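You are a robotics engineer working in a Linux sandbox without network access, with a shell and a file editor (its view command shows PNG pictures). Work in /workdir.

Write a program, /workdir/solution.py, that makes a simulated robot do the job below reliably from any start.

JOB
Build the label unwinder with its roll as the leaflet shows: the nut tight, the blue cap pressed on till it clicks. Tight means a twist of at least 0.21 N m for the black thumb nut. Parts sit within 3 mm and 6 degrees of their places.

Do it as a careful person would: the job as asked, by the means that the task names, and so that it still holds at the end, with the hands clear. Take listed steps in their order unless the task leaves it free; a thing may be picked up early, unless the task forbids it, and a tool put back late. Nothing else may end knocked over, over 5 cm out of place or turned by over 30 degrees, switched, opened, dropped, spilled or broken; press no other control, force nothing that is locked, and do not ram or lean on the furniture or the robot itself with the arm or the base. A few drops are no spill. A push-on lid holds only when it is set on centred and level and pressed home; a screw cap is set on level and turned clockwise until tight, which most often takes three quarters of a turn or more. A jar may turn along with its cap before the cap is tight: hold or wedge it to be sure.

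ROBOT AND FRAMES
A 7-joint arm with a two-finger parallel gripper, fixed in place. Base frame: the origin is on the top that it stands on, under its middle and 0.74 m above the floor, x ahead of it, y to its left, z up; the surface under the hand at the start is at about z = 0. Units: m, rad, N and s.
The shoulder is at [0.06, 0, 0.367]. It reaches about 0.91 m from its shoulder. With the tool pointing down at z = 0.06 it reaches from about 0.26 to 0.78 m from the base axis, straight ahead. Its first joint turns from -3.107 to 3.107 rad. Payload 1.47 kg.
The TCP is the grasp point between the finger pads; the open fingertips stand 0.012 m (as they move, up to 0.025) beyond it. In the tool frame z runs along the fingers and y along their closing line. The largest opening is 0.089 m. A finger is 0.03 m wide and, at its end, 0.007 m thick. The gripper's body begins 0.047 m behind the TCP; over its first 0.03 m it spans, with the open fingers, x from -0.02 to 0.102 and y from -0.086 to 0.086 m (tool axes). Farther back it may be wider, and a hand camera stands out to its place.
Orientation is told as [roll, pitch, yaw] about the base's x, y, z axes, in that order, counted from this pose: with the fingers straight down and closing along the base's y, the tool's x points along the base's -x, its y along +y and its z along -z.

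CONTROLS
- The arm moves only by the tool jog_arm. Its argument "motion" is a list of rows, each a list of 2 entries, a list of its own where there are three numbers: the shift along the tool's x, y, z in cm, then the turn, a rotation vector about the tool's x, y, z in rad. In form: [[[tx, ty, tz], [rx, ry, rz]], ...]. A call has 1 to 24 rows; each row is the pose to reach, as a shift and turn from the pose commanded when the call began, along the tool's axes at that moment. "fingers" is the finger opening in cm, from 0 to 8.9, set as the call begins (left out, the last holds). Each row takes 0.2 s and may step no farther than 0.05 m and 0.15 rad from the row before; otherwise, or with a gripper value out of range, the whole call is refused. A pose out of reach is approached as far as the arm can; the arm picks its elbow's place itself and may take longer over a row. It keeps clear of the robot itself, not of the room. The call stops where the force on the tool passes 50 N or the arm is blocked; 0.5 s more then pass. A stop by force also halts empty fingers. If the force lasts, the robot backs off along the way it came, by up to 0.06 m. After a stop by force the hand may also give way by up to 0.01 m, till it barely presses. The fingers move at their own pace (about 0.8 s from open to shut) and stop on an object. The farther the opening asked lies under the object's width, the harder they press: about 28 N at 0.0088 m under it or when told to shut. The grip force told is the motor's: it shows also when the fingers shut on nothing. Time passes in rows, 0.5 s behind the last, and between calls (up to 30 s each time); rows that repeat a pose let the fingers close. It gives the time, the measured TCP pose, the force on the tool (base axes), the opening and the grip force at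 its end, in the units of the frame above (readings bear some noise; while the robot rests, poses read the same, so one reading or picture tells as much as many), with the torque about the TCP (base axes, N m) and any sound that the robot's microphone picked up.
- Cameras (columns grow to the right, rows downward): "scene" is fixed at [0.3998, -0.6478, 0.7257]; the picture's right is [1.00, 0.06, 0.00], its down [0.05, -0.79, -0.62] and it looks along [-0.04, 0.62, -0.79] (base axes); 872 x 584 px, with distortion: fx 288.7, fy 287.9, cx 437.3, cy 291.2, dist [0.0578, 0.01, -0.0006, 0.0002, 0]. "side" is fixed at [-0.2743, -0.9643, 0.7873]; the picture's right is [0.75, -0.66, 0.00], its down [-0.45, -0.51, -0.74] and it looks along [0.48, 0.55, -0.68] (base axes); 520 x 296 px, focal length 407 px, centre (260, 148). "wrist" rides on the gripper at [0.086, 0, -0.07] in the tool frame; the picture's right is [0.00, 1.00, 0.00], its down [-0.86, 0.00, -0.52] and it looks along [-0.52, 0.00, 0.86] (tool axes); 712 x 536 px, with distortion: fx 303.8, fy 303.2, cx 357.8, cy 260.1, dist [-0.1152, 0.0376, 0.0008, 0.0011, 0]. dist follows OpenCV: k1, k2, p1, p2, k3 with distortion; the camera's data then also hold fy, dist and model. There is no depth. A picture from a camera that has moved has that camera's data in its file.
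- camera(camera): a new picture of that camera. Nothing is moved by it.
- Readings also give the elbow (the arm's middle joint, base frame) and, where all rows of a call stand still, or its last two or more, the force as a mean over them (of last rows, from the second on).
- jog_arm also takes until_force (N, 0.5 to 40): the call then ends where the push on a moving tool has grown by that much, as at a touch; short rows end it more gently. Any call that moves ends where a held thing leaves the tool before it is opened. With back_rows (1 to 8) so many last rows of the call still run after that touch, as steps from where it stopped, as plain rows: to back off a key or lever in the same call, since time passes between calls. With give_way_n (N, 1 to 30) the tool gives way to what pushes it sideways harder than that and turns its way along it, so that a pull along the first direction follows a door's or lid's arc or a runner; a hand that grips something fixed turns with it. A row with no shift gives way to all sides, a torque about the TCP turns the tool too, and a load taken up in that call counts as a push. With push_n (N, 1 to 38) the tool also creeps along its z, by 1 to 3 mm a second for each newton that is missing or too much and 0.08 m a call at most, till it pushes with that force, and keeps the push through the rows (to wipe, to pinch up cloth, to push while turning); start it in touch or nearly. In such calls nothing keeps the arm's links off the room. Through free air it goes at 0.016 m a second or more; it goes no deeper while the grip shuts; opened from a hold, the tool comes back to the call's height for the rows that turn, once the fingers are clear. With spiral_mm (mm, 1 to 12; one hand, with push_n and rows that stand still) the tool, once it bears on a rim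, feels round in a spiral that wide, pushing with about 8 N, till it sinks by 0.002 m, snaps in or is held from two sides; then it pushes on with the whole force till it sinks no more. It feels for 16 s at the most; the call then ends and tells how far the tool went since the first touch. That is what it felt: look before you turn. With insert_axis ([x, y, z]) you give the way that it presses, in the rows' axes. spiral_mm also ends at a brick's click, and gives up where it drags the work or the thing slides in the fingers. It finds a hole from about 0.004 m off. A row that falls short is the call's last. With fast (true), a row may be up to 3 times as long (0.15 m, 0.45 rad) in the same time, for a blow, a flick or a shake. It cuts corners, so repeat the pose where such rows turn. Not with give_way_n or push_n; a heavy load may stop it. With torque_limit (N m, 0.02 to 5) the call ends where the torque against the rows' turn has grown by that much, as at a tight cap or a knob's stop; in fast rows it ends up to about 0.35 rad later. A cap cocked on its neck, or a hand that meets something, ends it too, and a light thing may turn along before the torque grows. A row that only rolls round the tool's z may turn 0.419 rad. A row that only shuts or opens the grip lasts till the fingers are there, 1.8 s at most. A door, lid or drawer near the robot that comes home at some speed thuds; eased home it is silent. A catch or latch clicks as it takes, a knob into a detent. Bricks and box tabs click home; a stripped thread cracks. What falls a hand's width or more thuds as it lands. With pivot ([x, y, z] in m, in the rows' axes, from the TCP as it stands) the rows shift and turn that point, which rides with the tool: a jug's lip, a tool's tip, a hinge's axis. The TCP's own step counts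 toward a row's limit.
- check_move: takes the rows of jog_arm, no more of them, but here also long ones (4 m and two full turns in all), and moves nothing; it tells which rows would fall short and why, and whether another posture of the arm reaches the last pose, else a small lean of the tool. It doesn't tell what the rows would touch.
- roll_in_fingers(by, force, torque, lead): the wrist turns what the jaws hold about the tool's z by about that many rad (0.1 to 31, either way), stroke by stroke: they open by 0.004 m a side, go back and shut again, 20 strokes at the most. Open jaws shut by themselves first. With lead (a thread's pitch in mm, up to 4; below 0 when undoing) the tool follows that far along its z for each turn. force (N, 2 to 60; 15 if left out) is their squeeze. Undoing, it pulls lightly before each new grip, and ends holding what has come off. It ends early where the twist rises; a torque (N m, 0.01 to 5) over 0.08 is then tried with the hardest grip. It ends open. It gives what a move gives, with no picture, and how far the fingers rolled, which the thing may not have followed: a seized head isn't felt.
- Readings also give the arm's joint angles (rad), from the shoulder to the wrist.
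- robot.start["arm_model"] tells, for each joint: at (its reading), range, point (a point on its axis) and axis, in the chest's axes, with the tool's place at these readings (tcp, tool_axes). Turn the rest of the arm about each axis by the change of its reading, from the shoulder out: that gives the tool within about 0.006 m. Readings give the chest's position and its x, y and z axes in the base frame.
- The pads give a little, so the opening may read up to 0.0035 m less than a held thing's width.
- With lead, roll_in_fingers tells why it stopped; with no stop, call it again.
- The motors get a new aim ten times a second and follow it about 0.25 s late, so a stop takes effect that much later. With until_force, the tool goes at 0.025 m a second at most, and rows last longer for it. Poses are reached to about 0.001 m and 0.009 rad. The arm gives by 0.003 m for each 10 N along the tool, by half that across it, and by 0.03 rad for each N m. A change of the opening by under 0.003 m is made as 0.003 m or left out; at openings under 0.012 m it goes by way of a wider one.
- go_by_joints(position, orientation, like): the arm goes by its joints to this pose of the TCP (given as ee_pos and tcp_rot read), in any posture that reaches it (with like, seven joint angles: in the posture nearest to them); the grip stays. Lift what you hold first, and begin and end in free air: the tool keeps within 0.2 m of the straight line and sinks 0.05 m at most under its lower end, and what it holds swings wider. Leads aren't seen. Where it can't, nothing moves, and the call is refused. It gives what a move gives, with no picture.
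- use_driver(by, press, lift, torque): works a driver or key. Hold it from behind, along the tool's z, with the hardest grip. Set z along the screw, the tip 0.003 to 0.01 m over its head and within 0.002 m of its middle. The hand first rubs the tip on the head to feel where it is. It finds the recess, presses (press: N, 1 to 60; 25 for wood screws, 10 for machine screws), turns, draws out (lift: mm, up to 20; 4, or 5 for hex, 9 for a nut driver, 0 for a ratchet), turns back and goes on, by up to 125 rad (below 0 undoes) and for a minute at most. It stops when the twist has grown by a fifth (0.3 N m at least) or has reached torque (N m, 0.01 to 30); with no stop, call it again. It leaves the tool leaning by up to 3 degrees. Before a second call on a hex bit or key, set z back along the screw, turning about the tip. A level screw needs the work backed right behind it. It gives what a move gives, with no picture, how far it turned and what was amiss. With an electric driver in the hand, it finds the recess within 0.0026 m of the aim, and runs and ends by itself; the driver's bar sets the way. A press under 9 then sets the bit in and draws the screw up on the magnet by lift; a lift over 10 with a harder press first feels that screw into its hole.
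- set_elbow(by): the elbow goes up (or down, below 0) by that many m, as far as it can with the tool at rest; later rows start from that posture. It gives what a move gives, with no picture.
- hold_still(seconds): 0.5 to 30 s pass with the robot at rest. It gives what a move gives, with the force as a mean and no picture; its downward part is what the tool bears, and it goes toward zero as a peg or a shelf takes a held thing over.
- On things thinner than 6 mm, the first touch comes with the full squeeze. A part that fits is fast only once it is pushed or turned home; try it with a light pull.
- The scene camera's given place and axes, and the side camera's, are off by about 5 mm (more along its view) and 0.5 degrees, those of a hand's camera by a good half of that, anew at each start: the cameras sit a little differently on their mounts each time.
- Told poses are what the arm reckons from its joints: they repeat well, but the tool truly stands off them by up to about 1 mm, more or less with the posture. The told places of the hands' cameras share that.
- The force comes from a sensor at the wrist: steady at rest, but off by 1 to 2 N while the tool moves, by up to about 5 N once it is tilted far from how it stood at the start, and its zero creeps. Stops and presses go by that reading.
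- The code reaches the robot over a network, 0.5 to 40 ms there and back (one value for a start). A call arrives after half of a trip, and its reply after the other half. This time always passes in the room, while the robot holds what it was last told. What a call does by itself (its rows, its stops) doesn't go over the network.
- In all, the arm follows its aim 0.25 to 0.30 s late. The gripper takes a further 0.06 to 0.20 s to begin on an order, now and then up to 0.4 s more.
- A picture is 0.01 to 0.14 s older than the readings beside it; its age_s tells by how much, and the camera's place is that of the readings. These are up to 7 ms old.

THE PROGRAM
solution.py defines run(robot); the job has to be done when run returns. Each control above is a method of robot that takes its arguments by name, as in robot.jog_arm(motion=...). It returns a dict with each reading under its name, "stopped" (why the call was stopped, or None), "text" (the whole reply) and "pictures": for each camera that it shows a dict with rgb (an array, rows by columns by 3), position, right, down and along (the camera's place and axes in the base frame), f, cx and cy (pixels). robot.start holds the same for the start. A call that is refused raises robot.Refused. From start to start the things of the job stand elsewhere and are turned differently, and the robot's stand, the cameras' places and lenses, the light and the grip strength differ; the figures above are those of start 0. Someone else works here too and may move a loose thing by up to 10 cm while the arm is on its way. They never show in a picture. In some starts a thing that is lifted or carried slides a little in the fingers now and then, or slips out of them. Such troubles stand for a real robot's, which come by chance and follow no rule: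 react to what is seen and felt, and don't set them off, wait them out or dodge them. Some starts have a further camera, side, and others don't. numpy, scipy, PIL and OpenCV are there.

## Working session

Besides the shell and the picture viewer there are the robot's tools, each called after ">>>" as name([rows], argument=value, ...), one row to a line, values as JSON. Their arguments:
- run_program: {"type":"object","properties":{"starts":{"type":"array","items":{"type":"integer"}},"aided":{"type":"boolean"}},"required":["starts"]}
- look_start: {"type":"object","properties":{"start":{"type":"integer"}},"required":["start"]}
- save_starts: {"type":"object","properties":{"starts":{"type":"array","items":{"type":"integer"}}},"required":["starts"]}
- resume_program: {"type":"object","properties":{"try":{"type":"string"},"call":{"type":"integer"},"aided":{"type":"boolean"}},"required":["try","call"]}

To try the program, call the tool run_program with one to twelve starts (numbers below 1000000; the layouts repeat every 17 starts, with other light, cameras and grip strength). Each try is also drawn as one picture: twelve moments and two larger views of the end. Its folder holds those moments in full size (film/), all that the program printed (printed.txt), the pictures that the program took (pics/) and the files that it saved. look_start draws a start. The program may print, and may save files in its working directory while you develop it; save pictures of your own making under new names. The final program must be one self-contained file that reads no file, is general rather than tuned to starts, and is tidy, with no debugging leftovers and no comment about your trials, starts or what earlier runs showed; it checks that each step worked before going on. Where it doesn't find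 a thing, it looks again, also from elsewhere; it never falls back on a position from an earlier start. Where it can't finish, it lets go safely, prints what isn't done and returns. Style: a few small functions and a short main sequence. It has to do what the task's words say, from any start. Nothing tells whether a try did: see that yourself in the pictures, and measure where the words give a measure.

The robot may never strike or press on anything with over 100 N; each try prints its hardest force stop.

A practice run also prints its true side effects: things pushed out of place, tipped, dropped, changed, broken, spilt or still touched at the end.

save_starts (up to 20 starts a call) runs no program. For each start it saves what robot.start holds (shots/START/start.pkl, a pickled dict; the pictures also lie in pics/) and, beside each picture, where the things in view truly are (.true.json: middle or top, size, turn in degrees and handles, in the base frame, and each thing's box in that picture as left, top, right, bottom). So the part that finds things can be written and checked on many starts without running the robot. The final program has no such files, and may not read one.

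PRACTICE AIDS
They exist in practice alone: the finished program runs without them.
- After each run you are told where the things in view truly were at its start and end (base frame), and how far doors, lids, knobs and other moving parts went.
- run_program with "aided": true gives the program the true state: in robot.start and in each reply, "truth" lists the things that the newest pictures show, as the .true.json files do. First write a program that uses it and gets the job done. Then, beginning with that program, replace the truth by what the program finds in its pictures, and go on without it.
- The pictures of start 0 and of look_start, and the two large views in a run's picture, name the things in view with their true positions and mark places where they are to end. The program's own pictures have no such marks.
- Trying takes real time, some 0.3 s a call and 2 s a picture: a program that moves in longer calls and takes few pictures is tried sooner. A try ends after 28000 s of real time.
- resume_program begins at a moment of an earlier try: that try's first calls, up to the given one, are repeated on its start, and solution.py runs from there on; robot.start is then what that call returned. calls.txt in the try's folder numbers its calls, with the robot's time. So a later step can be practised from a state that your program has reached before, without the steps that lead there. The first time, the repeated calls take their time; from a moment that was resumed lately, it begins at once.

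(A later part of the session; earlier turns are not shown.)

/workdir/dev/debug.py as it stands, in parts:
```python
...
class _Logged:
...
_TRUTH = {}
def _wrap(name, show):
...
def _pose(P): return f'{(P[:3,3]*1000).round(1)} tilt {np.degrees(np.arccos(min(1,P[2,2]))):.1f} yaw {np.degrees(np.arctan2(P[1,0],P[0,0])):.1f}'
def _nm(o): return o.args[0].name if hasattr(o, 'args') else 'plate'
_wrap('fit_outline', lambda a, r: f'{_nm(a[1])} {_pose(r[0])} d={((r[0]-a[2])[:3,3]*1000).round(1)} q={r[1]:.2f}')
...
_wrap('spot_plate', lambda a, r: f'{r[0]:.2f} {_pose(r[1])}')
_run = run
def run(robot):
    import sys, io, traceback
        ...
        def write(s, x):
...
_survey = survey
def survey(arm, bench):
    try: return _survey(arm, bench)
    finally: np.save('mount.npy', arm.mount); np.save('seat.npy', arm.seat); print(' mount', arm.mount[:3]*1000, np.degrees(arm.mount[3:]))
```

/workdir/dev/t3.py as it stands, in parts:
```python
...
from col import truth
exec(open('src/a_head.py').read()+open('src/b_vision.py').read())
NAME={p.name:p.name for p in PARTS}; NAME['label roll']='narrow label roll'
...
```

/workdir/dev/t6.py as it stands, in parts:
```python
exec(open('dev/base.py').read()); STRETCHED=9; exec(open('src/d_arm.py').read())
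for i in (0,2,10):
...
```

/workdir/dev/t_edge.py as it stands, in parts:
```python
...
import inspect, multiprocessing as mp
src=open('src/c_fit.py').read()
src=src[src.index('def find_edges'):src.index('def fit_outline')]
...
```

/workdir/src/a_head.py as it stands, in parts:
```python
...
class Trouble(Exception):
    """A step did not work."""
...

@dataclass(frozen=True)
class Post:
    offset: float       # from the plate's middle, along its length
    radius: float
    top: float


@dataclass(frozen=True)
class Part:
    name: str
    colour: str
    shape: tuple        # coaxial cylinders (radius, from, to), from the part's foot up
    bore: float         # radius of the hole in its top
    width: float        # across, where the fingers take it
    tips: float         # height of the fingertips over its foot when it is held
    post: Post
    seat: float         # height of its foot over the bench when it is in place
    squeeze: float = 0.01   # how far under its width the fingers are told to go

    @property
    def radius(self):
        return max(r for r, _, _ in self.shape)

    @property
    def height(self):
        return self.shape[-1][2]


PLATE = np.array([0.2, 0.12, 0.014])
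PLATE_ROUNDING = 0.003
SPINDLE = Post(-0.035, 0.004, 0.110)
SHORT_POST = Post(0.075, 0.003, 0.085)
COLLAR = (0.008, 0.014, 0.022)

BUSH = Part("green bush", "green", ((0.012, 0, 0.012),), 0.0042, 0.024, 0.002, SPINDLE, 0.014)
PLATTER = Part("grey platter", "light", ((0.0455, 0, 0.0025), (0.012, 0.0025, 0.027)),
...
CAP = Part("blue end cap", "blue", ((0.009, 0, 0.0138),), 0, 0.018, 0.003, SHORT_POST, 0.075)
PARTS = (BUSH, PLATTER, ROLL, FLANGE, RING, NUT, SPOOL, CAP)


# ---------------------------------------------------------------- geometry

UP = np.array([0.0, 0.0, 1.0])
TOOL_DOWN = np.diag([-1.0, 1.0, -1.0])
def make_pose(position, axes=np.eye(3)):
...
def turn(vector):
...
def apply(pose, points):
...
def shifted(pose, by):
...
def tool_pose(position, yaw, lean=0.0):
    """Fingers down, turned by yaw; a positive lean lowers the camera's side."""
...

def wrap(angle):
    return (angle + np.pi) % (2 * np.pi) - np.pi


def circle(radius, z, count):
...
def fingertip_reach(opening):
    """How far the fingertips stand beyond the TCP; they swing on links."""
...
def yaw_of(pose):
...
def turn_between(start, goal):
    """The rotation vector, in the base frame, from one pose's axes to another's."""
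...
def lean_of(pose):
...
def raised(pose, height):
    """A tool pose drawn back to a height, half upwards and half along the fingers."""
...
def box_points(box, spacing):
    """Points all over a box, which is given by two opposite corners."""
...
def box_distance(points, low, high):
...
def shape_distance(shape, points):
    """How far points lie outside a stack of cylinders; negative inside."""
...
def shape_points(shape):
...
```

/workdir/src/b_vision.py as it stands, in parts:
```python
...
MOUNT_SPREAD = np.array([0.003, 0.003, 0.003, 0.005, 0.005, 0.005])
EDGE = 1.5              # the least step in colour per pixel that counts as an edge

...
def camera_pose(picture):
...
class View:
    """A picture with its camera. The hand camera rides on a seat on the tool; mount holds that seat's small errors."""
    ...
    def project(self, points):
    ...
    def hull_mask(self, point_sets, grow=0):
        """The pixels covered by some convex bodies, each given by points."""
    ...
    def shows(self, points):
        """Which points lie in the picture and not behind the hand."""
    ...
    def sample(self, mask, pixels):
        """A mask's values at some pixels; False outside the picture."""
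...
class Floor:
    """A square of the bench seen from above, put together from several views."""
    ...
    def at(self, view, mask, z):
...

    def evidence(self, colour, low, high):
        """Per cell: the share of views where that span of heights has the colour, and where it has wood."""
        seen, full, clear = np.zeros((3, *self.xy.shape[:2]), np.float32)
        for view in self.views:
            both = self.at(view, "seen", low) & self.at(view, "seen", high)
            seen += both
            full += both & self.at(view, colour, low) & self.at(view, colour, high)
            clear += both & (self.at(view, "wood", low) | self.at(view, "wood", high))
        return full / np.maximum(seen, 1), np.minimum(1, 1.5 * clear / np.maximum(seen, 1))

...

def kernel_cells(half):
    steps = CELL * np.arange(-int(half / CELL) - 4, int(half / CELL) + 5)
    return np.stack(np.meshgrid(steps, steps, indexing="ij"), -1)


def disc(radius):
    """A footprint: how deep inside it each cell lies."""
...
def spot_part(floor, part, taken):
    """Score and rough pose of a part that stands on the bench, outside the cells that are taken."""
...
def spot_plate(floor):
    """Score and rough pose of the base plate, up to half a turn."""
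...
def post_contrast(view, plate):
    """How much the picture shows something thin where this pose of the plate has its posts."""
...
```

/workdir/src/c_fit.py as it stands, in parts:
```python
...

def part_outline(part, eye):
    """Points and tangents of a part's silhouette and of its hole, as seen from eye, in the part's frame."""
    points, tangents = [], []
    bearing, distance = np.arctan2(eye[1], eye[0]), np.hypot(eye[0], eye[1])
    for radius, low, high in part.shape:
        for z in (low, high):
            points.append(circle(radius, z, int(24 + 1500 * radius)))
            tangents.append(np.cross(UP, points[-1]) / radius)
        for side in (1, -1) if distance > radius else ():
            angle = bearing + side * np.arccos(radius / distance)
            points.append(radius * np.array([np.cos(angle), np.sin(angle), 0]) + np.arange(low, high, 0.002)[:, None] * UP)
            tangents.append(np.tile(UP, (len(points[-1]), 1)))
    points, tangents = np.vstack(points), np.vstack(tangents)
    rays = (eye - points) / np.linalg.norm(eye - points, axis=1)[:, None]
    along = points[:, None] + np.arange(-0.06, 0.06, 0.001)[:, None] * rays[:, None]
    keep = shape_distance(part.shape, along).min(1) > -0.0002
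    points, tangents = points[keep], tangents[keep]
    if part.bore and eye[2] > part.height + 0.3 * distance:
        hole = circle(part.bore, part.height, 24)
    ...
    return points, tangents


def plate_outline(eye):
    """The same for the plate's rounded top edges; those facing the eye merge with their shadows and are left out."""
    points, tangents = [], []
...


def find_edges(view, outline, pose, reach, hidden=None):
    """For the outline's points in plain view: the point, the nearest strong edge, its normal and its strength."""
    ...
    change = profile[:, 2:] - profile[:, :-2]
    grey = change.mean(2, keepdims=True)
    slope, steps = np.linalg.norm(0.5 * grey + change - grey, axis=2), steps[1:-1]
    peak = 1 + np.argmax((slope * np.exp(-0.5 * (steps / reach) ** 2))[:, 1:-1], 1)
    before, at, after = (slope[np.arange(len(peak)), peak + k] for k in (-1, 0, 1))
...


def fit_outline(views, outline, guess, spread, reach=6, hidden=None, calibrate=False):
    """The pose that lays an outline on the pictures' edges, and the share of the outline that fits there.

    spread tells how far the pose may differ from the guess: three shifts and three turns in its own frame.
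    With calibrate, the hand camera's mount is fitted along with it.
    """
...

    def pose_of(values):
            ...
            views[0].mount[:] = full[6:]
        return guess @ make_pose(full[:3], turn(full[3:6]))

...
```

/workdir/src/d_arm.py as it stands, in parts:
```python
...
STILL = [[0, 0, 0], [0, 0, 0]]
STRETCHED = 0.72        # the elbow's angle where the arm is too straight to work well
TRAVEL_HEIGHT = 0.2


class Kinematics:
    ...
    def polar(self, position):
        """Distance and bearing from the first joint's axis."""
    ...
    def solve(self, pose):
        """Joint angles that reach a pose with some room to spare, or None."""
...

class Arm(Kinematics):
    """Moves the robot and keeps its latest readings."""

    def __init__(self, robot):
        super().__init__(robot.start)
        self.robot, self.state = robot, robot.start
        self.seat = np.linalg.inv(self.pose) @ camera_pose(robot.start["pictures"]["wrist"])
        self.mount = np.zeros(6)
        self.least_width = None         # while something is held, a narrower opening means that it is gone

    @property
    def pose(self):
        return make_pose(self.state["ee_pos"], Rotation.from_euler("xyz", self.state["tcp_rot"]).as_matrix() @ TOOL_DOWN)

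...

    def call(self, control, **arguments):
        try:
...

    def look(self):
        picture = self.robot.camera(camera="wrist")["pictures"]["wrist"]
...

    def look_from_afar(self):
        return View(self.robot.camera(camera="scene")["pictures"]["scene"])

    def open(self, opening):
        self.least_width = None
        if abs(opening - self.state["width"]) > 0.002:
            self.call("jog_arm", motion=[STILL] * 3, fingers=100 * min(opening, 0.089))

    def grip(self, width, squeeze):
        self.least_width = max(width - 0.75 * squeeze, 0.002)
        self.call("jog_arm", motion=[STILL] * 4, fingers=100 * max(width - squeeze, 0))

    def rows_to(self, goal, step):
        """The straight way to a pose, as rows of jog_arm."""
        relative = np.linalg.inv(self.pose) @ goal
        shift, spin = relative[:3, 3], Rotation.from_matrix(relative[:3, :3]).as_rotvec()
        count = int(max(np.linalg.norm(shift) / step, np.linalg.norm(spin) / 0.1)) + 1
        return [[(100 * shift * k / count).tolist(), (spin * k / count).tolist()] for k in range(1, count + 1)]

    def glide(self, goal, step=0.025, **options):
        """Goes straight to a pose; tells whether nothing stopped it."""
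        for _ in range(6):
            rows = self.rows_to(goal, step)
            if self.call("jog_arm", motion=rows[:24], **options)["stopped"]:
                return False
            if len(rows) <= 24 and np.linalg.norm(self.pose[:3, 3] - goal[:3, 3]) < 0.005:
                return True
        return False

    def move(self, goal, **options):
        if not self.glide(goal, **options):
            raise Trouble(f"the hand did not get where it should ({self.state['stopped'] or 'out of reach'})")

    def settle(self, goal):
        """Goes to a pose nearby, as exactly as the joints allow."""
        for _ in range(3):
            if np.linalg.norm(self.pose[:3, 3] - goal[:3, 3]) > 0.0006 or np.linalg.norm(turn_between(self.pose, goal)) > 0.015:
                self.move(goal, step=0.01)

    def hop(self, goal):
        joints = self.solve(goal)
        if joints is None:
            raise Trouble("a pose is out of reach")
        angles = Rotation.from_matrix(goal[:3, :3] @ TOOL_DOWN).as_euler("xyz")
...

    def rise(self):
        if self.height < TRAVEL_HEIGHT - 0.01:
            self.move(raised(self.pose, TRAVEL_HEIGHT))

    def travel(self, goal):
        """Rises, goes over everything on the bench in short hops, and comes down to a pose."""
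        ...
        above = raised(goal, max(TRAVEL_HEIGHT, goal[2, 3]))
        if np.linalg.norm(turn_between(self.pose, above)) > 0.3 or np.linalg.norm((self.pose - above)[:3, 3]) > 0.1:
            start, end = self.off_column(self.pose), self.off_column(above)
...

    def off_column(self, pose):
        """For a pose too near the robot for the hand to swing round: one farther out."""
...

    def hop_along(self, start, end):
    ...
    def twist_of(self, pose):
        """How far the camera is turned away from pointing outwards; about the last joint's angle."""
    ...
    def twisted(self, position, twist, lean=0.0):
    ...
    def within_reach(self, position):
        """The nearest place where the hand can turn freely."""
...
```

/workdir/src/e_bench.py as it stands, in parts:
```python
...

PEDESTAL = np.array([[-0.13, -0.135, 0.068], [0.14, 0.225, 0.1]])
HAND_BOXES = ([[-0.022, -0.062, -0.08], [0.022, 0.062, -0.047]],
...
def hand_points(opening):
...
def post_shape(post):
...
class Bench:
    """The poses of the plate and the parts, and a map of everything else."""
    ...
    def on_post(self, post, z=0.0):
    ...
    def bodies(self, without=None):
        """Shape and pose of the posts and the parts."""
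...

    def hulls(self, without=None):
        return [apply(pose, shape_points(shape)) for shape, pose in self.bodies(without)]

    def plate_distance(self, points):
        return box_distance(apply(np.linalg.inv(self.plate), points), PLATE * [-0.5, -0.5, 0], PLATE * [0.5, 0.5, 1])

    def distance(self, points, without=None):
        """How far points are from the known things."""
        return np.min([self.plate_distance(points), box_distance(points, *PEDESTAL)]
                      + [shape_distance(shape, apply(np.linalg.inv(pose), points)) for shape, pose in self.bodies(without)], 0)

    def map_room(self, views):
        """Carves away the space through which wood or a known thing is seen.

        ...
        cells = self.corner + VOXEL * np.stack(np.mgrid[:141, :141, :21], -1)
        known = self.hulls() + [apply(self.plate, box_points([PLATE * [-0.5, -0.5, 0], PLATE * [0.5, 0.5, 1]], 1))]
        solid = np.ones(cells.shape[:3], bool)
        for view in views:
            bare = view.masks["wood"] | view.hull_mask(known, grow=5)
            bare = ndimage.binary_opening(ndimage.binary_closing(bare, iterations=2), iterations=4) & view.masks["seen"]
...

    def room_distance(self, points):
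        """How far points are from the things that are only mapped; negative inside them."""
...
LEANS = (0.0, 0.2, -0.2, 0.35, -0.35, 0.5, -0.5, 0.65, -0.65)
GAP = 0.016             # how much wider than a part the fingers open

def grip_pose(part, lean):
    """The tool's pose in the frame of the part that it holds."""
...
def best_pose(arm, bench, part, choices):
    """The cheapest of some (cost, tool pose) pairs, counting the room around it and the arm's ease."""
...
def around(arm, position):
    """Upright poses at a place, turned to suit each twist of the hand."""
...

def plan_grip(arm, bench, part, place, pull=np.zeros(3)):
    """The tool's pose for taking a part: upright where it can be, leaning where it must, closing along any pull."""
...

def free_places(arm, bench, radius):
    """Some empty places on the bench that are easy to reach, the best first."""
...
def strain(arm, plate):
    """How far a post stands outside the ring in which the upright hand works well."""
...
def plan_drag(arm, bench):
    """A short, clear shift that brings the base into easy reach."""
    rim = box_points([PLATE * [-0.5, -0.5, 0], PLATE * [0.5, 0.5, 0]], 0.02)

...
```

```bash
cd /workdir; cp -r src src_v1; python3 - <<'E'
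def edit(p,*pairs):
    s=open(p).read()
    for a,b in pairs:
        if isinstance(a,tuple):
            i=s.index(a[0]); j=len(s) if a[1] is None else s.index(a[1],i); s=s[:i]+b+s[j:]
        else:
            assert s.count(a)==1,(p,a,s.count(a)); s=s.replace(a,b)
    open(p,'w').write(s)
open('dev/ed.py','w').write('''def edit(p,*pairs):
    s=open(p).read()
    for a,b in pairs:
        if isinstance(a,tuple):
            i=s.index(a[0]); j=len(s) if a[1] is None else s.index(a[1],i); s=s[:i]+b+s[j:]
        else:
            assert s.count(a)==1,(p,a,s.count(a)); s=s.replace(a,b)
    open(p,'w').write(s)
''')

edit('src/a_head.py',
(("@dataclass(frozen=True)\nclass Part","PLATE = np"),'''@dataclass(frozen=True)
class Part:
    name: str
    colour: str
    shape: tuple        # coaxial cylinders (radius, from, to), from the part's foot up
    bores: tuple        # radius of the hole in its foot and in its top
    width: float        # across, where the fingers take it
    tips: float         # height of the fingertips over its foot when it is held
    post: Post
    seat: float         # height of its foot over the bench when it is in place
    squeeze: float = 0.01   # how far under its width the fingers are told to go

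    @property
    def radius(self):
        return max(r for r, _, _ in self.shape)

    @property
    def height(self):
        return self.shape[-1][2]

    @property
    def reversible(self):
        return self.shape[0][0] == self.shape[-1][0] and self.bores[0] == self.bores[1]


'''),
(("BUSH = Part","PARTS = ("),'''BUSH = Part("green bush", "green", ((0.012, 0, 0.012),), (0.0042, 0.0042), 0.024, 0.002, SPINDLE, 0.014)
PLATTER = Part("grey platter", "light", ((0.0455, 0, 0.0025), (0.012, 0.0025, 0.027)),
               (0.0042, 0.0042), 0.024, 0.013, SPINDLE, 0.026)
ROLL = Part("label roll", "light", ((0.0293, 0, 0.040),), (0.014, 0.014), 0.058, 0.018, SPINDLE, 0.029, 0.007)
FLANGE = Part("orange flange", "orange", ((0.012, 0, 0.008), (0.04, 0.008, 0.012), (0.015, 0.012, 0.026)),
              (0.0042, 0.0042), 0.030, 0.0145, SPINDLE, 0.0617)
RING = Part("red brake ring", "red", ((0.015, 0, 0.010),), (0.0042, 0.0042), 0.030, 0.002, SPINDLE, 0.0877, 0.007)
NUT = Part("black thumb nut", "dark", ((0.0118, 0, 0.018), (0.0158, 0.018, 0.0275)),
           (0.004, 0), 0.031, 0.013, SPINDLE, 0.0972)
SPOOL = Part("guide spool", "light", ((0.013, 0, 0.003), (0.010, 0.003, 0.049), (0.013, 0.049, 0.052)),
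             (0.0032, 0.0032), 0.020, 0.005, SHORT_POST, 0.022)
CAP = Part("blue end cap", "blue", ((0.009, 0, 0.0138),), (0.003, 0), 0.018, 0.003, SHORT_POST, 0.075)
'''),
('def wrap(angle):','''def tilted(position, heading, tilt):
    """A part's pose with its axis tipped towards a heading."""
    return make_pose(position, turn(heading * UP) @ turn([0, tilt, 0]))


def wrap(angle):'''),
)

edit('src/c_fit.py',
(("def part_outline","def plate_outline"),'''def in_sight(shape, points, eye):
    """Which points a stack of cylinders neither hides from eye nor stands behind."""
    rays = (eye - points) / np.linalg.norm(eye - points, axis=1)[:, None]
    return shape_distance(shape, points[:, None] + np.arange(-0.06, 0.1, 0.001)[:, None] * rays[:, None]).min(1) > -0.0002


def silhouette(shape, eye):
    """Points and tangents of the outline that a stack of cylinders shows to eye, in the stack's frame."""
    points, tangents = [], []
    bearing, distance = np.arctan2(eye[1], eye[0]), np.hypot(eye[0], eye[1])
    for radius, low, high in shape:
        for z in (low, high):
            points.append(circle(radius, z, int(24 + 1500 * radius)))
            tangents.append(np.cross(UP, points[-1]) / radius)
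        for side in (1, -1) if distance > radius else ():
            angle = bearing + side * np.arccos(radius / distance)
            points.append(radius * np.array([np.cos(angle), np.sin(angle), 0]) + np.arange(low, high, 0.002)[:, None] * UP)
            tangents.append(np.tile(UP, (len(points[-1]), 1)))
    points, tangents = np.vstack(points), np.vstack(tangents)
    keep = in_sight(shape, points, eye)
    return points[keep], tangents[keep]


def part_outline(part, eye):
    """A part's silhouette, with the hole in whichever end faces the eye."""
    points, tangents = silhouette(part.shape, eye)
    for bore, z, facing in zip(part.bores, (0, part.height), (-eye[2], eye[2] - part.height)):
        if bore and facing > 0.3 * np.hypot(eye[0], eye[1]):
            hole = circle(bore, z, 24)
            points, tangents = np.vstack([points, hole]), np.vstack([tangents, np.cross(UP, hole) / bore])
    return points, tangents


'''),
('    """The same for the plate\'s rounded top edges;','    """The plate\'s rounded top edges;'),
('def find_edges(','''def base_outline(stacks, eye):
    """The plate's outline and those of the stacks on it, each given as its foot and its shape."""
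    pieces = [plate_outline(eye)]
    for foot, shape in stacks:
        points, tangents = silhouette(shape, eye - foot)
        pieces.append((points + foot, tangents))
    points, tangents = map(np.vstack, zip(*pieces))
    keep = np.all([in_sight(shape, points - foot, eye - foot) for foot, shape in stacks], 0)
    return points[keep], tangents[keep]


def find_edges('''),
('''    grey = change.mean(2, keepdims=True)
    slope, steps = np.linalg.norm(0.5 * grey + change - grey, axis=2), steps[1:-1]
''','''    shade = (change @ WOOD)[..., None] * WOOD        # the share that a shadow on the bench could cause
    slope, steps = np.linalg.norm(change - 0.65 * shade, axis=2), steps[1:-1]
'''),
('hidden=None, calibrate=False):','hidden=None, axes=np.eye(3), calibrate=False):'),
('three shifts and three turns in its own frame.','shifts along and turns about the three axes.'),
('return guess @ make_pose(full[:3], turn(full[3:6]))','return make_pose(guess[:3, 3] + axes @ full[:3], turn(axes @ full[3:6]) @ guess[:3, :3])'),
)
edit('src/b_vision.py',
('EDGE = 1.5  ','WOOD = np.array([0.73, 0.575, 0.37])     # the bench\'s colour, as a unit vector\nEDGE = 1.5  '))

edit('src/d_arm.py',
(("class Arm(","    @property"),'''class Arm(Kinematics):
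    """Moves the robot and keeps its latest readings."""

    def __init__(self, robot):
        super().__init__(robot.start)
        self.robot, self.state = robot, robot.start
        self.seat = np.linalg.inv(self.pose) @ camera_pose(robot.start["pictures"]["wrist"])
        self.mount = np.zeros(6)
        self.aim = self.pose        # the commanded pose, from which rows count
        self.held = None            # the pose of the held part in the tool frame
        self.least_width = 0        # a narrower opening means that the fingers have lost it

'''),
(("    def call(","    def look("),'''    def call(self, control, aim=None, **arguments):
        """Works a control that ends at aim (by default, where the hand is) and notices a lost part."""
        self.state, aim = getattr(self.robot, control)(**arguments), self.aim if aim is None else aim
        self.aim = aim if not self.state["stopped"] and self.is_at(aim, 0.0015) else self.pose
        if self.state["width"] < self.least_width:
            self.held, self.least_width = None, 0
            raise Trouble("the fingers hold nothing")
        return self.state

    def is_at(self, pose, within):
        return max(np.linalg.norm((self.pose - pose)[:3, 3]), 0.07 * np.linalg.norm(turn_between(self.pose, pose))) < within

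'''),
(("    def look_from_afar(","    def rise("),'''    def open(self, opening):
        self.held, self.least_width = None, 0
        if abs(opening - self.state["width"]) > 0.002:
            self.call("jog_arm", motion=[STILL] * 3, fingers=100 * min(opening, WIDEST))

    def grip(self, width, squeeze):
        self.least_width = max(width - 0.75 * squeeze, 0.002)
        self.call("jog_arm", motion=[STILL] * 4, fingers=100 * max(width - squeeze, 0))

    def glide(self, goal, step=0.025, **options):
        """Goes straight to a pose; tells whether nothing stopped it."""
        for _ in range(6):
            relative = np.linalg.inv(self.aim) @ goal
            shift, spin = relative[:3, 3], Rotation.from_matrix(relative[:3, :3]).as_rotvec()
            count = int(max(np.linalg.norm(shift) / step, np.linalg.norm(spin) / 0.1)) + 1
            shares = np.arange(1, min(count, 24) + 1) / count
            rows = [[(100 * share * shift).tolist(), (share * spin).tolist()] for share in shares]
            end = self.aim @ make_pose(shares[-1] * shift, turn(shares[-1] * spin))
            if self.call("jog_arm", end, motion=rows, **options)["stopped"]:
                return False
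            if count <= 24 and self.is_at(goal, 0.004):
                return True
        return False

    def move(self, goal, **options):
        if not self.glide(goal, **options):
            raise Trouble(f"the hand did not get where it should ({self.state['stopped'] or 'out of reach'})")

    def hop(self, goal):
        """Goes to a pose by the joints, or straight if they find no way."""
        joints = self.solve(goal)
        if joints is None:
            raise Trouble("a pose is out of reach")
        angles = Rotation.from_matrix(goal[:3, :3] @ TOOL_DOWN).as_euler("xyz")
        try:
            self.call("go_by_joints", goal, position=goal[:3, 3].tolist(), orientation=angles.tolist(), like=joints.tolist())
        except self.robot.Refused:
            self.move(goal)
        if self.state["stopped"]:
            raise Trouble(f"the arm was stopped ({self.state['stopped']})")

'''),
('self.move(raised(self.pose, TRAVEL_HEIGHT))','self.move(raised(self.aim, TRAVEL_HEIGHT))'),
(("        if np.linalg.norm(turn_between(self.pose, above))","    def off_column"),'''        if not self.is_at(above, 0.03):
            start, end = self.off_column(self.pose), self.off_column(above)
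            if start is not None:
                self.move(start)
            self.hop_along(self.pose, above if end is None else end)
        if not self.is_at(above, 0.002):
            self.move(above)
        if goal[2, 3] < above[2, 3]:
            self.move(goal)

'''),
('TRAVEL_HEIGHT = 0.2\n','TRAVEL_HEIGHT = 0.2\nWIDEST = 0.089\n'),
)

edit('src/e_bench.py',
('''    def hulls(self, without=None):
        return [apply(pose, shape_points(shape)) for shape, pose in self.bodies(without)]
''','''    def is_threaded(self, part):
        """Whether a loose part is on its post, at any height."""
        return np.linalg.norm((self.loose[part] - self.on_post(part.post))[:2, 3]) < 0.004

    def stacks(self):
        """Foot and shape, in the plate's frame, of what sits on each post."""
        shapes = {SPINDLE: [], SHORT_POST: [COLLAR]}
        for part, z in self.mounted.items():
            shapes[part.post] += [(r, z + low, z + high) for r, low, high in part.shape]
        return [(np.array([post.offset, 0, 0]), shape) for post, shape in shapes.items() if shape]

    def hulls(self):
        """Points that span the plate and each body, the plate first."""
        return [apply(self.plate, box_points(PLATE_BOX, 1))] + [apply(pose, shape_points(shape)) for shape, pose in self.bodies()]
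'''),
(("    def plate_distance","    def distance"),''),
('''[self.plate_distance(points), box_distance(points, *PEDESTAL)]''','''[box_distance(apply(np.linalg.inv(self.plate), points), *PLATE_BOX), box_distance(points, *PEDESTAL)]'''),
(("        known = self.hulls() +","        solid = np.ones"),''),
('view.hull_mask(known, grow=5)','view.hull_mask(self.hulls(), grow=5)'),
('PEDESTAL = np','PLATE_BOX = PLATE * [[-0.5, -0.5, 0], [0.5, 0.5, 1]]\nPEDESTAL = np'),
('box_points([PLATE * [-0.5, -0.5, 0], PLATE * [0.5, 0.5, 0]], 0.02)','box_points(PLATE_BOX * [1, 1, 0], 0.02)'),
('GAP = 0.016  ','LEAN_RANGE = (-1.08, 0.55)      # beyond it the wrist or the camera meets the bench before the fingertips do\nGAP = 0.018  '),
(("def plan_grip","def free_places"),'''def top_grips(arm, part, place):
    """Costs and tool poses for taking a standing part: upright where it can be, leaning where it must."""
    tip = turn(np.cross(UP, place[:3, 2]))
    return [(bool(lean) + abs(lean), make_pose(place[:3, 3], tip @ pose[:3, :3]) @ grip_pose(part, lean))
            for pose in around(arm, place[:3, 3]) for lean in LEANS]


def side_grips(part, place):
    """The same for a part that has fallen over; the farther a grip lets it be turned up, the cheaper."""
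    middle, axis = apply(place, part.height / 2 * UP), place[:3, 2]
    floor = apply(place, shape_points(part.shape))[:, 2].min()
    reach, grips = fingertip_reach(part.width), []
    yaws = np.arctan2(axis[1], axis[0]) + np.arange(0, 6.2, np.pi / 8 if axis[2] < -0.98 else np.pi)
    for yaw, lean in product(yaws, np.linspace(*LEAN_RANGE, 12)):
        axes = tool_pose(middle, yaw, lean)[:3, :3]
        left = min(abs(upright - np.clip(upright, *LEAN_RANGE)) for upright in uprighting_leans(part, axis @ axes))
        for aside, depth in product((-0.01, -0.005, 0, 0.005, 0.01), (0.003, 0.006, 0.009, 0.012)):
            tool = make_pose(middle - axes @ [aside, 0, reach - depth], axes)
            if apply(tool, [[-0.015, 0, reach], [0.015, 0, reach]])[:, 2].min() > floor + 0.002:
                grips.append((2 * left + 0.3 * abs(lean) + 15 * abs(aside) + 40 * (0.012 - depth), tool))
    return grips


def uprighting_leans(part, axis):
    """The leans of the hand at which a part would stand, given its axis in the tool frame."""
    return [np.arctan2(-way * axis[0], -way * axis[2]) for way in ((1, -1) if part.reversible else (1,))]


def plan_grip(arm, bench, part):
    place = bench.loose[part]
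    return best_pose(arm, bench, part, top_grips(arm, part, place) if place[2, 2] > 0.8 else side_grips(part, place))


def plan_set_down(arm, bench, part):
    """The tool's pose that stands the held part on an empty place, as nearly upright as the hand allows."""
    upright = min(uprighting_leans(part, arm.held[:3, 2]), key=lambda lean: abs(lean - np.mean(LEAN_RANGE)))
    body, choices = apply(arm.held, shape_points(part.shape)), []
    for lean in np.clip(upright, *LEAN_RANGE) * np.array([1, 0.9, 0.75, 0.5, 0]):
        axes = tool_pose([0, 0, 0], 0, lean)[:3, :3]
        rest = max(-(body @ axes[2]).min(), 0.002 - (hand_points(part.width) @ axes[2]).min())
        grip = make_pose([-body.mean(0) @ axes[0], 0, rest], axes)
        choices += [(3 * abs(upright - lean) + 0.1 * rank, pose @ grip)
                    for rank, place in enumerate(free_places(arm, bench, part.radius)) for pose in around(arm, place)]
    return best_pose(arm, bench, part, choices)


'''),
)
E
cat > src/f_job.py <<'E'


# ---------------------------------------------------------------- looking

ON_BENCH = (0.01, 0.01, 0, 0, 0, 0.05)
ANYHOW = (0.005, 0.005, 0.005, 0.3, 0.3, 0.3)


def look_around(arm, middle, twists, aside=0.0):
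    views = []
    for twist in twists if arm.twist_of(arm.pose) > 0 else twists[::-1]:
        position = middle + aside * arm.twisted(middle, twist)[:3, 1]
        arm.travel(arm.twisted(arm.within_reach(position), twist))
        views.append(arm.look())
    return views


def find_plate(arm):
    """The plate's rough place, from the fixed camera or else with the hand's too."""
    views = [View(arm.robot.start["pictures"]["scene"])]
    score, plate = spot_plate(Floor(views, arm.column, 0.95))
    if score < 0.6:
        views = look_around(arm, np.r_[arm.pose[:2, 3], 0.32], (2.4, 0.8, -0.8, -2.4))
        views.append(View(arm.robot.camera(camera="scene")["pictures"]["scene"]))
        score, plate = spot_plate(Floor(views, arm.column, 0.95))
    if score < 0.45:
        raise Trouble("the unwinder base is nowhere to be seen")
    return plate


def survey(arm, bench, parts=()):
    """Looks all round from above the plate; measures it and the camera's seat, finds parts and maps the rest."""
    for _ in range(3):
        middle = bench.plate[:2, 3]
        views = look_around(arm, np.r_[middle, 0.3], (2.4, 0.8, -0.8, -2.4), 0.08)
        views += look_around(arm, np.r_[middle, TRAVEL_HEIGHT], (1.8, 0, -1.8))
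        _, plate = spot_plate(Floor(views[2:], middle, 0.26))
        plate, fit = fit_outline(views, plate_outline, plate, ON_BENCH, 10, calibrate=True)
        bench.plate = max((plate, plate @ tilted([0, 0, 0], np.pi, 0)),
                          key=lambda pose: sum(post_contrast(view, pose) for view in views))
        if fit > 0.6:
            floor = Floor(views, bench.plate[:2, 3], 0.62)
            for part in sorted(parts, key=lambda p: -p.radius):
                score, place = spot_part(floor, part, bench.taken(floor, part))
                if score > 0.3:
                    bench.loose[part] = place
            return bench.map_room(views)
        arm.mount[:] = 0
    raise Trouble("the unwinder base cannot be measured")


def measure_plate(view, bench, hidden=None):
    """Follows small shifts of the base; tells whether it is still about where it was."""
    plate, fit = fit_outline([view], partial(base_outline, bench.stacks()), bench.plate, (0.002, 0.002, 0, 0, 0, 0.005), 5, hidden)
    if fit > 0.5:
        bench.plate = plate
    return fit > 0.5


def colour_share(views, part, pose):
    """How much of a part at a pose has its colour in the pictures."""
    points = apply(pose, 0.8 * shape_points(part.shape) + 0.1 * part.height * UP)
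    found = np.concatenate([view.sample(part.colour, view.project(points[view.shows(points)])) for view in views])
    return found.sum() / max(len(found), 8)


def fit_part(views, part, guess, spread, reach):
    pose, fit = fit_outline(views, partial(part_outline, part), guess, spread, reach)
    return pose, fit if colour_share(views, part, pose) > 0.3 else 0


def measure_part(view, bench, part):
    """Measures a loose part anew; one that stands on the bench may have been moved a little."""
    place = bench.loose.pop(part)
    if np.allclose(place[2], [0, 0, 1, 0]):
        floor = Floor([view], place[:2, 3], 0.16)
        _, place = spot_part(floor, part, bench.taken(floor, part))
    place, fit = fit_part([view], part, place, ON_BENCH, 8)
    if fit < 0.55:
        raise Trouble("it is not where it was seen")
    bench.loose[part] = place


def measure_in_hand(arm, view, part):
    """Follows the held part where it has slid or swung in the fingers."""
    pad, best, held = apply(view.tool, (fingertip_reach(part.width) - 0.008) * UP), 0.4, view.tool @ arm.held
    for swing, slide in product((0, 0.2, -0.2, 0.45, -0.45), (0, -0.004, -0.008, -0.012, 0.005, 0.01)):
        spin = turn(swing * view.tool[:3, 1])
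        guess = make_pose(pad - spin @ pad + slide * UP, spin) @ held
        pose, fit = fit_outline([view], partial(part_outline, part), guess, (0.0007, 0.0004, 0.002, 0, 0.01 + abs(swing), 0),
                                4, axes=view.tool[:3, :3])
        if fit > best + 0.1 + 0.1 * bool(swing):
            best, arm.held = fit, np.linalg.inv(view.tool) @ pose
        if best > 0.8:
            break


def find_on_post(views, bench, part):
    """A part's pose on its post, or None if it is not seen there."""
    fits = []
    for z in np.arange(part.seat, part.post.top + 0.004, 0.005):
        pose, fit = fit_part(views, part, bench.on_post(part.post, z), (0.0007, 0.0007, 0.002, 0, 0, 0), 3)
        fits.append((fit, pose[2, 3]))
        if fit > 0.75:
            break
    fit, z = max(fits)
    return bench.on_post(part.post, z) if fit > 0.5 else None


# ---------------------------------------------------------------- searching for a lost part

def look_closely(arm, bench, part, middle):
    """Views of a place from three sides, in which known things do not count as having the part's colour."""
    height = TRAVEL_HEIGHT if bench.room_distance(np.array([[*middle, 0.18]]))[0] > 0.13 else 0.3
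    views = look_around(arm, np.r_[middle, height], (2, 0, -2), 0.04)
    for view in views:
        plate = view.hull_mask(bench.hulls()[:1], grow=1)
        if plate.any():
            plate &= np.abs(np.log((view.image + 4) / (np.median(view.image[plate], 0) + 4))).max(2) < 0.3
        view.masks[part.colour] &= ~plate
        view.masks["other"] = ~view.masks[part.colour]
    return views


def spot_anyhow(views, bench, part, middle, half, refuted=()):
    """Score and middle of the likeliest blob of a part's colour that rests on the bench or on a known thing."""
    floor, blob, spots = Floor(views, middle, half), disc(0.5 * part.radius + 0.25 * min(part.height, 2 * part.radius) + 0.002), []
    for z in np.arange(0.006, 0.11, 0.006):
        cells = np.dstack([floor.xy, np.full(floor.xy.shape[:2], z)])
        room = np.minimum(z, bench.distance(cells, part))
        taken = (room < 0.003) | (room > max(part.radius, part.height / 2) + 0.006)
        for place in refuted:
            taken |= np.linalg.norm(floor.xy - place[:2], axis=2) < 0.025
        score, xy, _ = floor.best(part.colour, z, z, [blob], taken, "other")
        spots.append((score, np.r_[xy, z]))
    return max(spots, key=lambda spot: spot[0])


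def measure_anyhow(views, bench, part, near):
    """The pose of a part that lies in any way near a place, or None."""
    _, middle = spot_anyhow(views, bench, part, near, 0.05)
    guesses = [tilted(middle, heading, tilt) @ make_pose(-part.height / 2 * UP)
               for tilt in np.pi / 6 * np.arange(4 if part.reversible else 7)
               for heading in np.linspace(0, 2 * np.pi, 1 + int(15 * np.sin(tilt)), endpoint=False)]
    guesses.sort(key=lambda guess: -colour_share(views, part, guess) - 0.1 * abs(guess[2, 2]) ** 20)
    pose, fit = max((fit_part(views, part, guess, ANYHOW, 8) for guess in guesses[:20]), key=lambda found: found[1])
    if part.reversible and pose[2, 2] < 0:
        pose = pose @ tilted(part.height * UP, 0, np.pi)
    if pose[2, 2] > 0.99:
        pose = make_pose(pose[:3, 3])
    points = apply(pose, shape_points(part.shape))
    if fit < 0.55 or abs(np.minimum(points[:, 2], bench.distance(points, part)).min()) > 0.006:
        return None
    return shifted(pose, -points[:, 2].min() * UP) if points[:, 2].min() < 0.004 else pose


def search(arm, bench, part):
    """A lost part's pose: it is looked for near the hand, on its post, and then all over the bench."""
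    arm.open(WIDEST)
    here, refuted = arm.pose[:2, 3], []
    tour = bench.plate[:2, 3] + np.vstack([[0, 0], circle(0.28, 0, 6)[:, :2]])
    for middle in [here, *sorted(tour, key=lambda place: np.linalg.norm(place - here))]:
        views = look_closely(arm, bench, part, middle)
        pose = find_on_post(views, bench, part) if np.linalg.norm(middle - bench.plate[:2, 3]) < 0.2 else None
        for _ in range(3):
            score, blob = spot_anyhow(views, bench, part, middle, 0.27, refuted)
            if pose is not None or score < 0.3:
                break
            near = np.linalg.norm(blob[:2] - middle) < 0.08
            pose = measure_anyhow(views if near else look_closely(arm, bench, part, blob[:2]), bench, part, blob[:2])
            refuted.append(blob)
        if pose is not None:
            return pose
    raise Trouble("it is nowhere to be seen")


# ---------------------------------------------------------------- handling

def pick(arm, bench, part):
    """Closes the fingers on a loose part, following it if it is moved meanwhile."""
    for _ in range(4):
        place, tool = bench.loose[part], plan_grip(arm, bench, part)
        arm.travel(raised(tool, TRAVEL_HEIGHT))
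        arm.open(part.width + GAP)
        for height in (min(tool[2, 3] + 0.04, TRAVEL_HEIGHT), None):
            measure_part(arm.look(), bench, part)
            moved = bench.loose[part] @ np.linalg.inv(place) @ tool
            if np.linalg.norm((moved - tool)[:3, 3]) > 0.008:
                break
            if height is None:
                return close_on(arm, bench, part, moved)
            arm.move(raised(moved, height))
    raise Trouble("it does not stay where it is")


def close_on(arm, bench, part, tool):
    place = bench.loose.pop(part)
    arm.move(raised(tool, arm.height))
    arm.move(tool, step=0.005, until_force=8)
    arm.grip(part.width if place[2, 2] > 0.8 else 2 * min(r for r, _, _ in part.shape), part.squeeze)
    arm.held = np.linalg.inv(arm.pose) @ place
    arm.held[1, 3] = 0


def lift(arm):
    """Lifts the held part gently; tells whether it came free."""
    return arm.glide(shifted(arm.aim, 0.012 * UP), step=0.006, until_force=7)


def let_go(arm, part):
    arm.open(part.width + GAP)
    arm.rise()


def set_down(arm, bench, part):
    """Puts the held part on an empty place; tells its pose if it is sure to stand there."""
    arm.rise()
    measure_in_hand(arm, arm.look(), part)
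    tool = plan_set_down(arm, bench, part)
    arm.travel(raised(tool, tool[2, 3] + 0.025))
    arm.glide(shifted(tool, -0.001 * UP), step=0.002, until_force=4)
    place, gently = arm.pose @ arm.held, abs(lean_of(tool)) < 0.7
    let_go(arm, part)
    return make_pose([*place[:2, 3], 0]) if gently and place[2, 2] > 0.99 else None


def fetch(arm, bench, part):
    """Takes a part so that it stands in line with the fingers; stands it up or moves it nearer first if need be."""
    for _ in range(5):
        pick(arm, bench, part)
        lift(arm)
        if arm.held[2, 2] < -0.995:
            return
        place = set_down(arm, bench, part)
        bench.loose[part] = search(arm, bench, part) if place is None else place
    raise Trouble("it cannot be taken upright")


def over_post(arm, bench, part, heading, gap):
    """The tool's pose that holds the part upright at a gap over its post, the hand turned to a heading."""
    axis = turn(heading * UP) @ TOOL_DOWN @ arm.held[:3, 2]
    axes = turn(np.cross(axis, UP) / np.sinc(np.arccos(axis[2]) / np.pi)) @ turn(heading * UP) @ TOOL_DOWN
    return make_pose(bench.on_post(part.post, part.post.top + gap)[:3, 3] - axes @ arm.held[:3, 3], axes)


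def aim_at_post(arm, bench, part):
    """Holds the part upright just over its post, after a fresh look at both."""
    for _ in range(3):
        choices = [(0.4 * (pose[:3, 0] @ bench.plate[:3, 0]) ** 2, over_post(arm, bench, part, yaw_of(pose), 0))
                   for pose in around(arm, bench.on_post(part.post)[:3, 3])]
        arm.travel(shifted(best_pose(arm, bench, part, choices), 0.022 * UP))
        view = arm.look()
        measure_in_hand(arm, view, part)
        if measure_plate(view, bench, [apply(view.tool @ arm.held, shape_points(part.shape))]):
            return arm.move(over_post(arm, bench, part, yaw_of(arm.aim), 0.012))
        survey(arm, bench)
    raise Trouble("the unwinder base is not where it was seen")


def slide_down(arm, part, foot, slack):
    """Lowers the held part along its post to a height, feeling for the way where it catches."""
    def height():
        return (arm.pose @ arm.held)[2, 3]

    def press(down_to, step, force):
        return height() < down_to + 0.001 or arm.glide(shifted(arm.aim, (down_to - height()) * UP), step, until_force=force)

    entered = max(foot, part.post.top - 0.006)
    if press(entered, 0.0015, 6):
        press(foot, 0.003, 6)
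    for spiral in (True, True, False):
        if height() > foot + slack:
            press(foot, 0.0025, 9)
        if height() > foot + slack and spiral:
            arm.call("jog_arm", motion=[STILL] * 3, push_n=5, spiral_mm=2 if height() < entered else 4)
    if height() > foot + slack:
        raise Trouble("it does not go on to its post")


def tighten_nut(arm):
    """Screws the nut down, then measures the twist that it bears."""
    arm.held, arm.least_width = None, 0
    for _ in range(4):
        if "torque asked for" in arm.call("roll_in_fingers", by=12, force=15, torque=0.27, lead=1.25)["text"]:
            break
    rest = arm.state["torque"][2]
    arm.grip(NUT.width, NUT.squeeze)
    twists = [0.0]
    while max(twists) < 1.4 * TIGHT and len(twists) < 17:
        twists.append(arm.call("jog_arm", arm.aim @ tilted([0, 0, 0], 0.025, 0), motion=[[[0, 0, 0], [0, 0, 0.025]]])["torque"][2] - rest)
    print(f"The nut bears a twist of {max(twists):.2f} N m.")
    if max(twists) < 1.1 * TIGHT:
        raise Trouble("it is not tight")


def press_cap(arm):
    """Sets the cap on its post and presses till the click is heard."""
    arm.glide(shifted(arm.aim, (CAP.seat + 0.005 - (arm.pose @ arm.held)[2, 3]) * UP), 0.0015, until_force=6)
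    for force in (25, 35):
        if "snap" in arm.call("jog_arm", motion=[STILL] * 3, push_n=force, spiral_mm=4)["text"]:
            return print("The cap has clicked.")
    raise Trouble("it did not click")


def push_home(arm, part):
    if part is CAP:
        press_cap(arm)
    elif part is NUT:
        slide_down(arm, part, part.post.top - 0.0055, 0.003)
        tighten_nut(arm)
    else:
        palm_on_post = part.post.top - 0.042 - arm.held[2, 3]
        slide_down(arm, part, max(part.seat - 0.001, palm_on_post), 0.007)


def is_seated(bench, part):
    return bench.is_threaded(part) and bench.loose[part][2, 3] < part.seat + 0.003


def put_on(arm, bench, part):
    """One try at bringing a part from wherever it is to its seat."""
    if part not in bench.loose:
        bench.loose[part] = search(arm, bench, part)
    if part is not NUT and is_seated(bench, part):
        return
    if bench.is_threaded(part):
        pick(arm, bench, part)
    else:
        fetch(arm, bench, part)
        aim_at_post(arm, bench, part)
    push_home(arm, part)
    let_go(arm, part)
    pose = find_on_post([arm.look()], bench, part)
    bench.loose[part] = search(arm, bench, part) if pose is None else pose
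    if not is_seated(bench, part):
        raise Trouble("it is not on its seat")


def free_hand(arm, bench, part):
    """Sets down what the hand holds, unless that is fast on its post, and draws back."""
    if arm.held is not None and lift(arm):
        set_down(arm, bench, part)
    elif arm.least_width or arm.height < TRAVEL_HEIGHT - 0.01:
        let_go(arm, part)


def mount(arm, bench, part):
    for _ in range(TRIES):
        try:
            free_hand(arm, bench, part)
            put_on(arm, bench, part)
            bench.mounted[part] = bench.loose.pop(part)[2, 3]
            return
        except (Trouble, arm.robot.Refused) as why:
            print(f"Trouble with the {part.name}: {why}.")
            bench.loose.pop(part, None)
    raise Trouble(f"the {part.name} could not be put on")


def drag_base(arm, bench):
    """Pulls the base into easy reach by one of its bare posts, with the fingers closing along the pull."""
    post = min((SPINDLE, SHORT_POST), key=lambda p: abs(arm.polar(bench.on_post(p)[:3, 3])[0] - 0.47))
    handle = Part("post", "", post_shape(post), (0, 0), 2 * post.radius, max(0.026, post.top - 0.063), post, 0)
    shift = plan_drag(arm, bench)
    tool = best_pose(arm, bench, handle, [(cost + 4 - 4 * (tool[:3, 1] @ shift / np.linalg.norm(shift)) ** 2, tool)
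                                          for cost, tool in top_grips(arm, handle, bench.on_post(post))])
    arm.travel(raised(tool, TRAVEL_HEIGHT))
    arm.open(handle.width + GAP)
    if measure_plate(arm.look(), bench):
        arm.move(raised(tool, post.top + 0.035))
        arm.move(tool, step=0.005, until_force=8)
        arm.grip(handle.width, handle.squeeze)
        arm.glide(shifted(arm.aim, shift), step=0.008)
        bench.plate = shifted(bench.plate, shift)
        let_go(arm, handle)
    survey(arm, bench, PARTS)


def run(robot):
    arm, bench = Arm(robot), Bench()
    try:
        bench.plate = find_plate(arm)
        survey(arm, bench, PARTS)
        if strain(arm, bench.plate) > 0:
            drag_base(arm, bench)
        for part in PARTS:
            mount(arm, bench, part)
    except Trouble as why:
        print("Not done:", why)
E
python3 - <<'E'
exec(open('/workdir/dev/ed.py').read())
edit('/workdir/src/b_vision.py',
(("    def evidence","def kernel_cells"),'''    def evidence(self, colour, low, high, ground):
        """Per cell: the share of views where that span of heights has the colour, and where it has the ground's."""
        seen, full, clear = np.zeros((3, *self.xy.shape[:2]), np.float32)
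        for view in self.views:
            both = self.at(view, "seen", low) & self.at(view, "seen", high)
            seen += both
            full += both & self.at(view, colour, low) & self.at(view, colour, high)
            clear += both & (self.at(view, ground, low) | self.at(view, ground, high))
        return full / np.maximum(seen, 1), np.minimum(1, 1.5 * clear / np.maximum(seen, 1))

    def best(self, colour, low, high, footprints, taken=False, ground="wood"):
        """Score, place and index of the footprint that is best filled with the colour and ringed by the ground."""
        full, clear = self.evidence(colour, low, high, ground)
        full, clear = np.where(taken, 0, full), np.where(taken, 1, clear)
        found = []
        for index, depth in enumerate(footprints):
            inner, ring = (k.astype(np.float32) for k in (depth > 0.001, (depth < -0.002) & (depth > -0.008)))
            score = cv2.filter2D(full, -1, inner / inner.sum()) * cv2.filter2D(clear, -1, ring / ring.sum())
            score = cv2.GaussianBlur(score, (0, 0), 0.6)
            cell = np.unravel_index(score.argmax(), score.shape)
            found.append((float(score[cell]), self.xy[cell], index))
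        return max(found, key=lambda f: f[0])


'''))
edit('/workdir/src/a_head.py',('PARTS = (BUSH, PLATTER, ROLL, FLANGE, RING, NUT, SPOOL, CAP)\n','PARTS = (BUSH, PLATTER, ROLL, FLANGE, RING, NUT, SPOOL, CAP)\nTIGHT = 0.21        # N m\nTRIES = 6           # for each part\n'))
edit('/workdir/dev/debug.py',
("def _nm(o): return o.args[0].name if hasattr(o, 'args') else 'plate'","def _nm(o): return getattr(o.args[0], 'name', 'base') if hasattr(o, 'args') else 'plate'"),
("def survey(arm, bench):\n    try: return _survey(arm, bench)","def survey(arm, bench, *a):\n    try: return _survey(arm, bench, *a)"),
("_run = run\n","""_wrap('spot_anyhow', lambda a, r: f'{a[2].name} {r[0]:.2f} {r[1].round(3)}')
_wrap('measure_anyhow', lambda a, r: f'{a[2].name} {None if r is None else _pose(r)} truth {[t for n, t in _TRUTH.items() if a[2].name.split()[-1] in n]}')
_wrap('find_on_post', lambda a, r: f'{a[2].name} {None if r is None else round(1000*(r[2,3]-a[2].seat),1)}')
_wrap('colour_share', lambda a, r: f'{r:.2f}') if 0 else None
_ls = look_closely
def look_closely(arm, bench, part, middle):
    r = _ls(arm, bench, part, middle); n = arm.robot.pic
    _pk.dump({'plate': bench.plate, 'loose': {p.name: v for p, v in bench.loose.items()}, 'mounted': {p.name: v for p, v in bench.mounted.items()}, 'part': part.name, 'middle': middle, 'pics': [n-2, n-1, n], 'mount': arm.mount}, open(f'look{n:03d}.pkl', 'wb'))
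    return r
_run = run
"""))
E
./mk
```

```text
1321 solution.py
```

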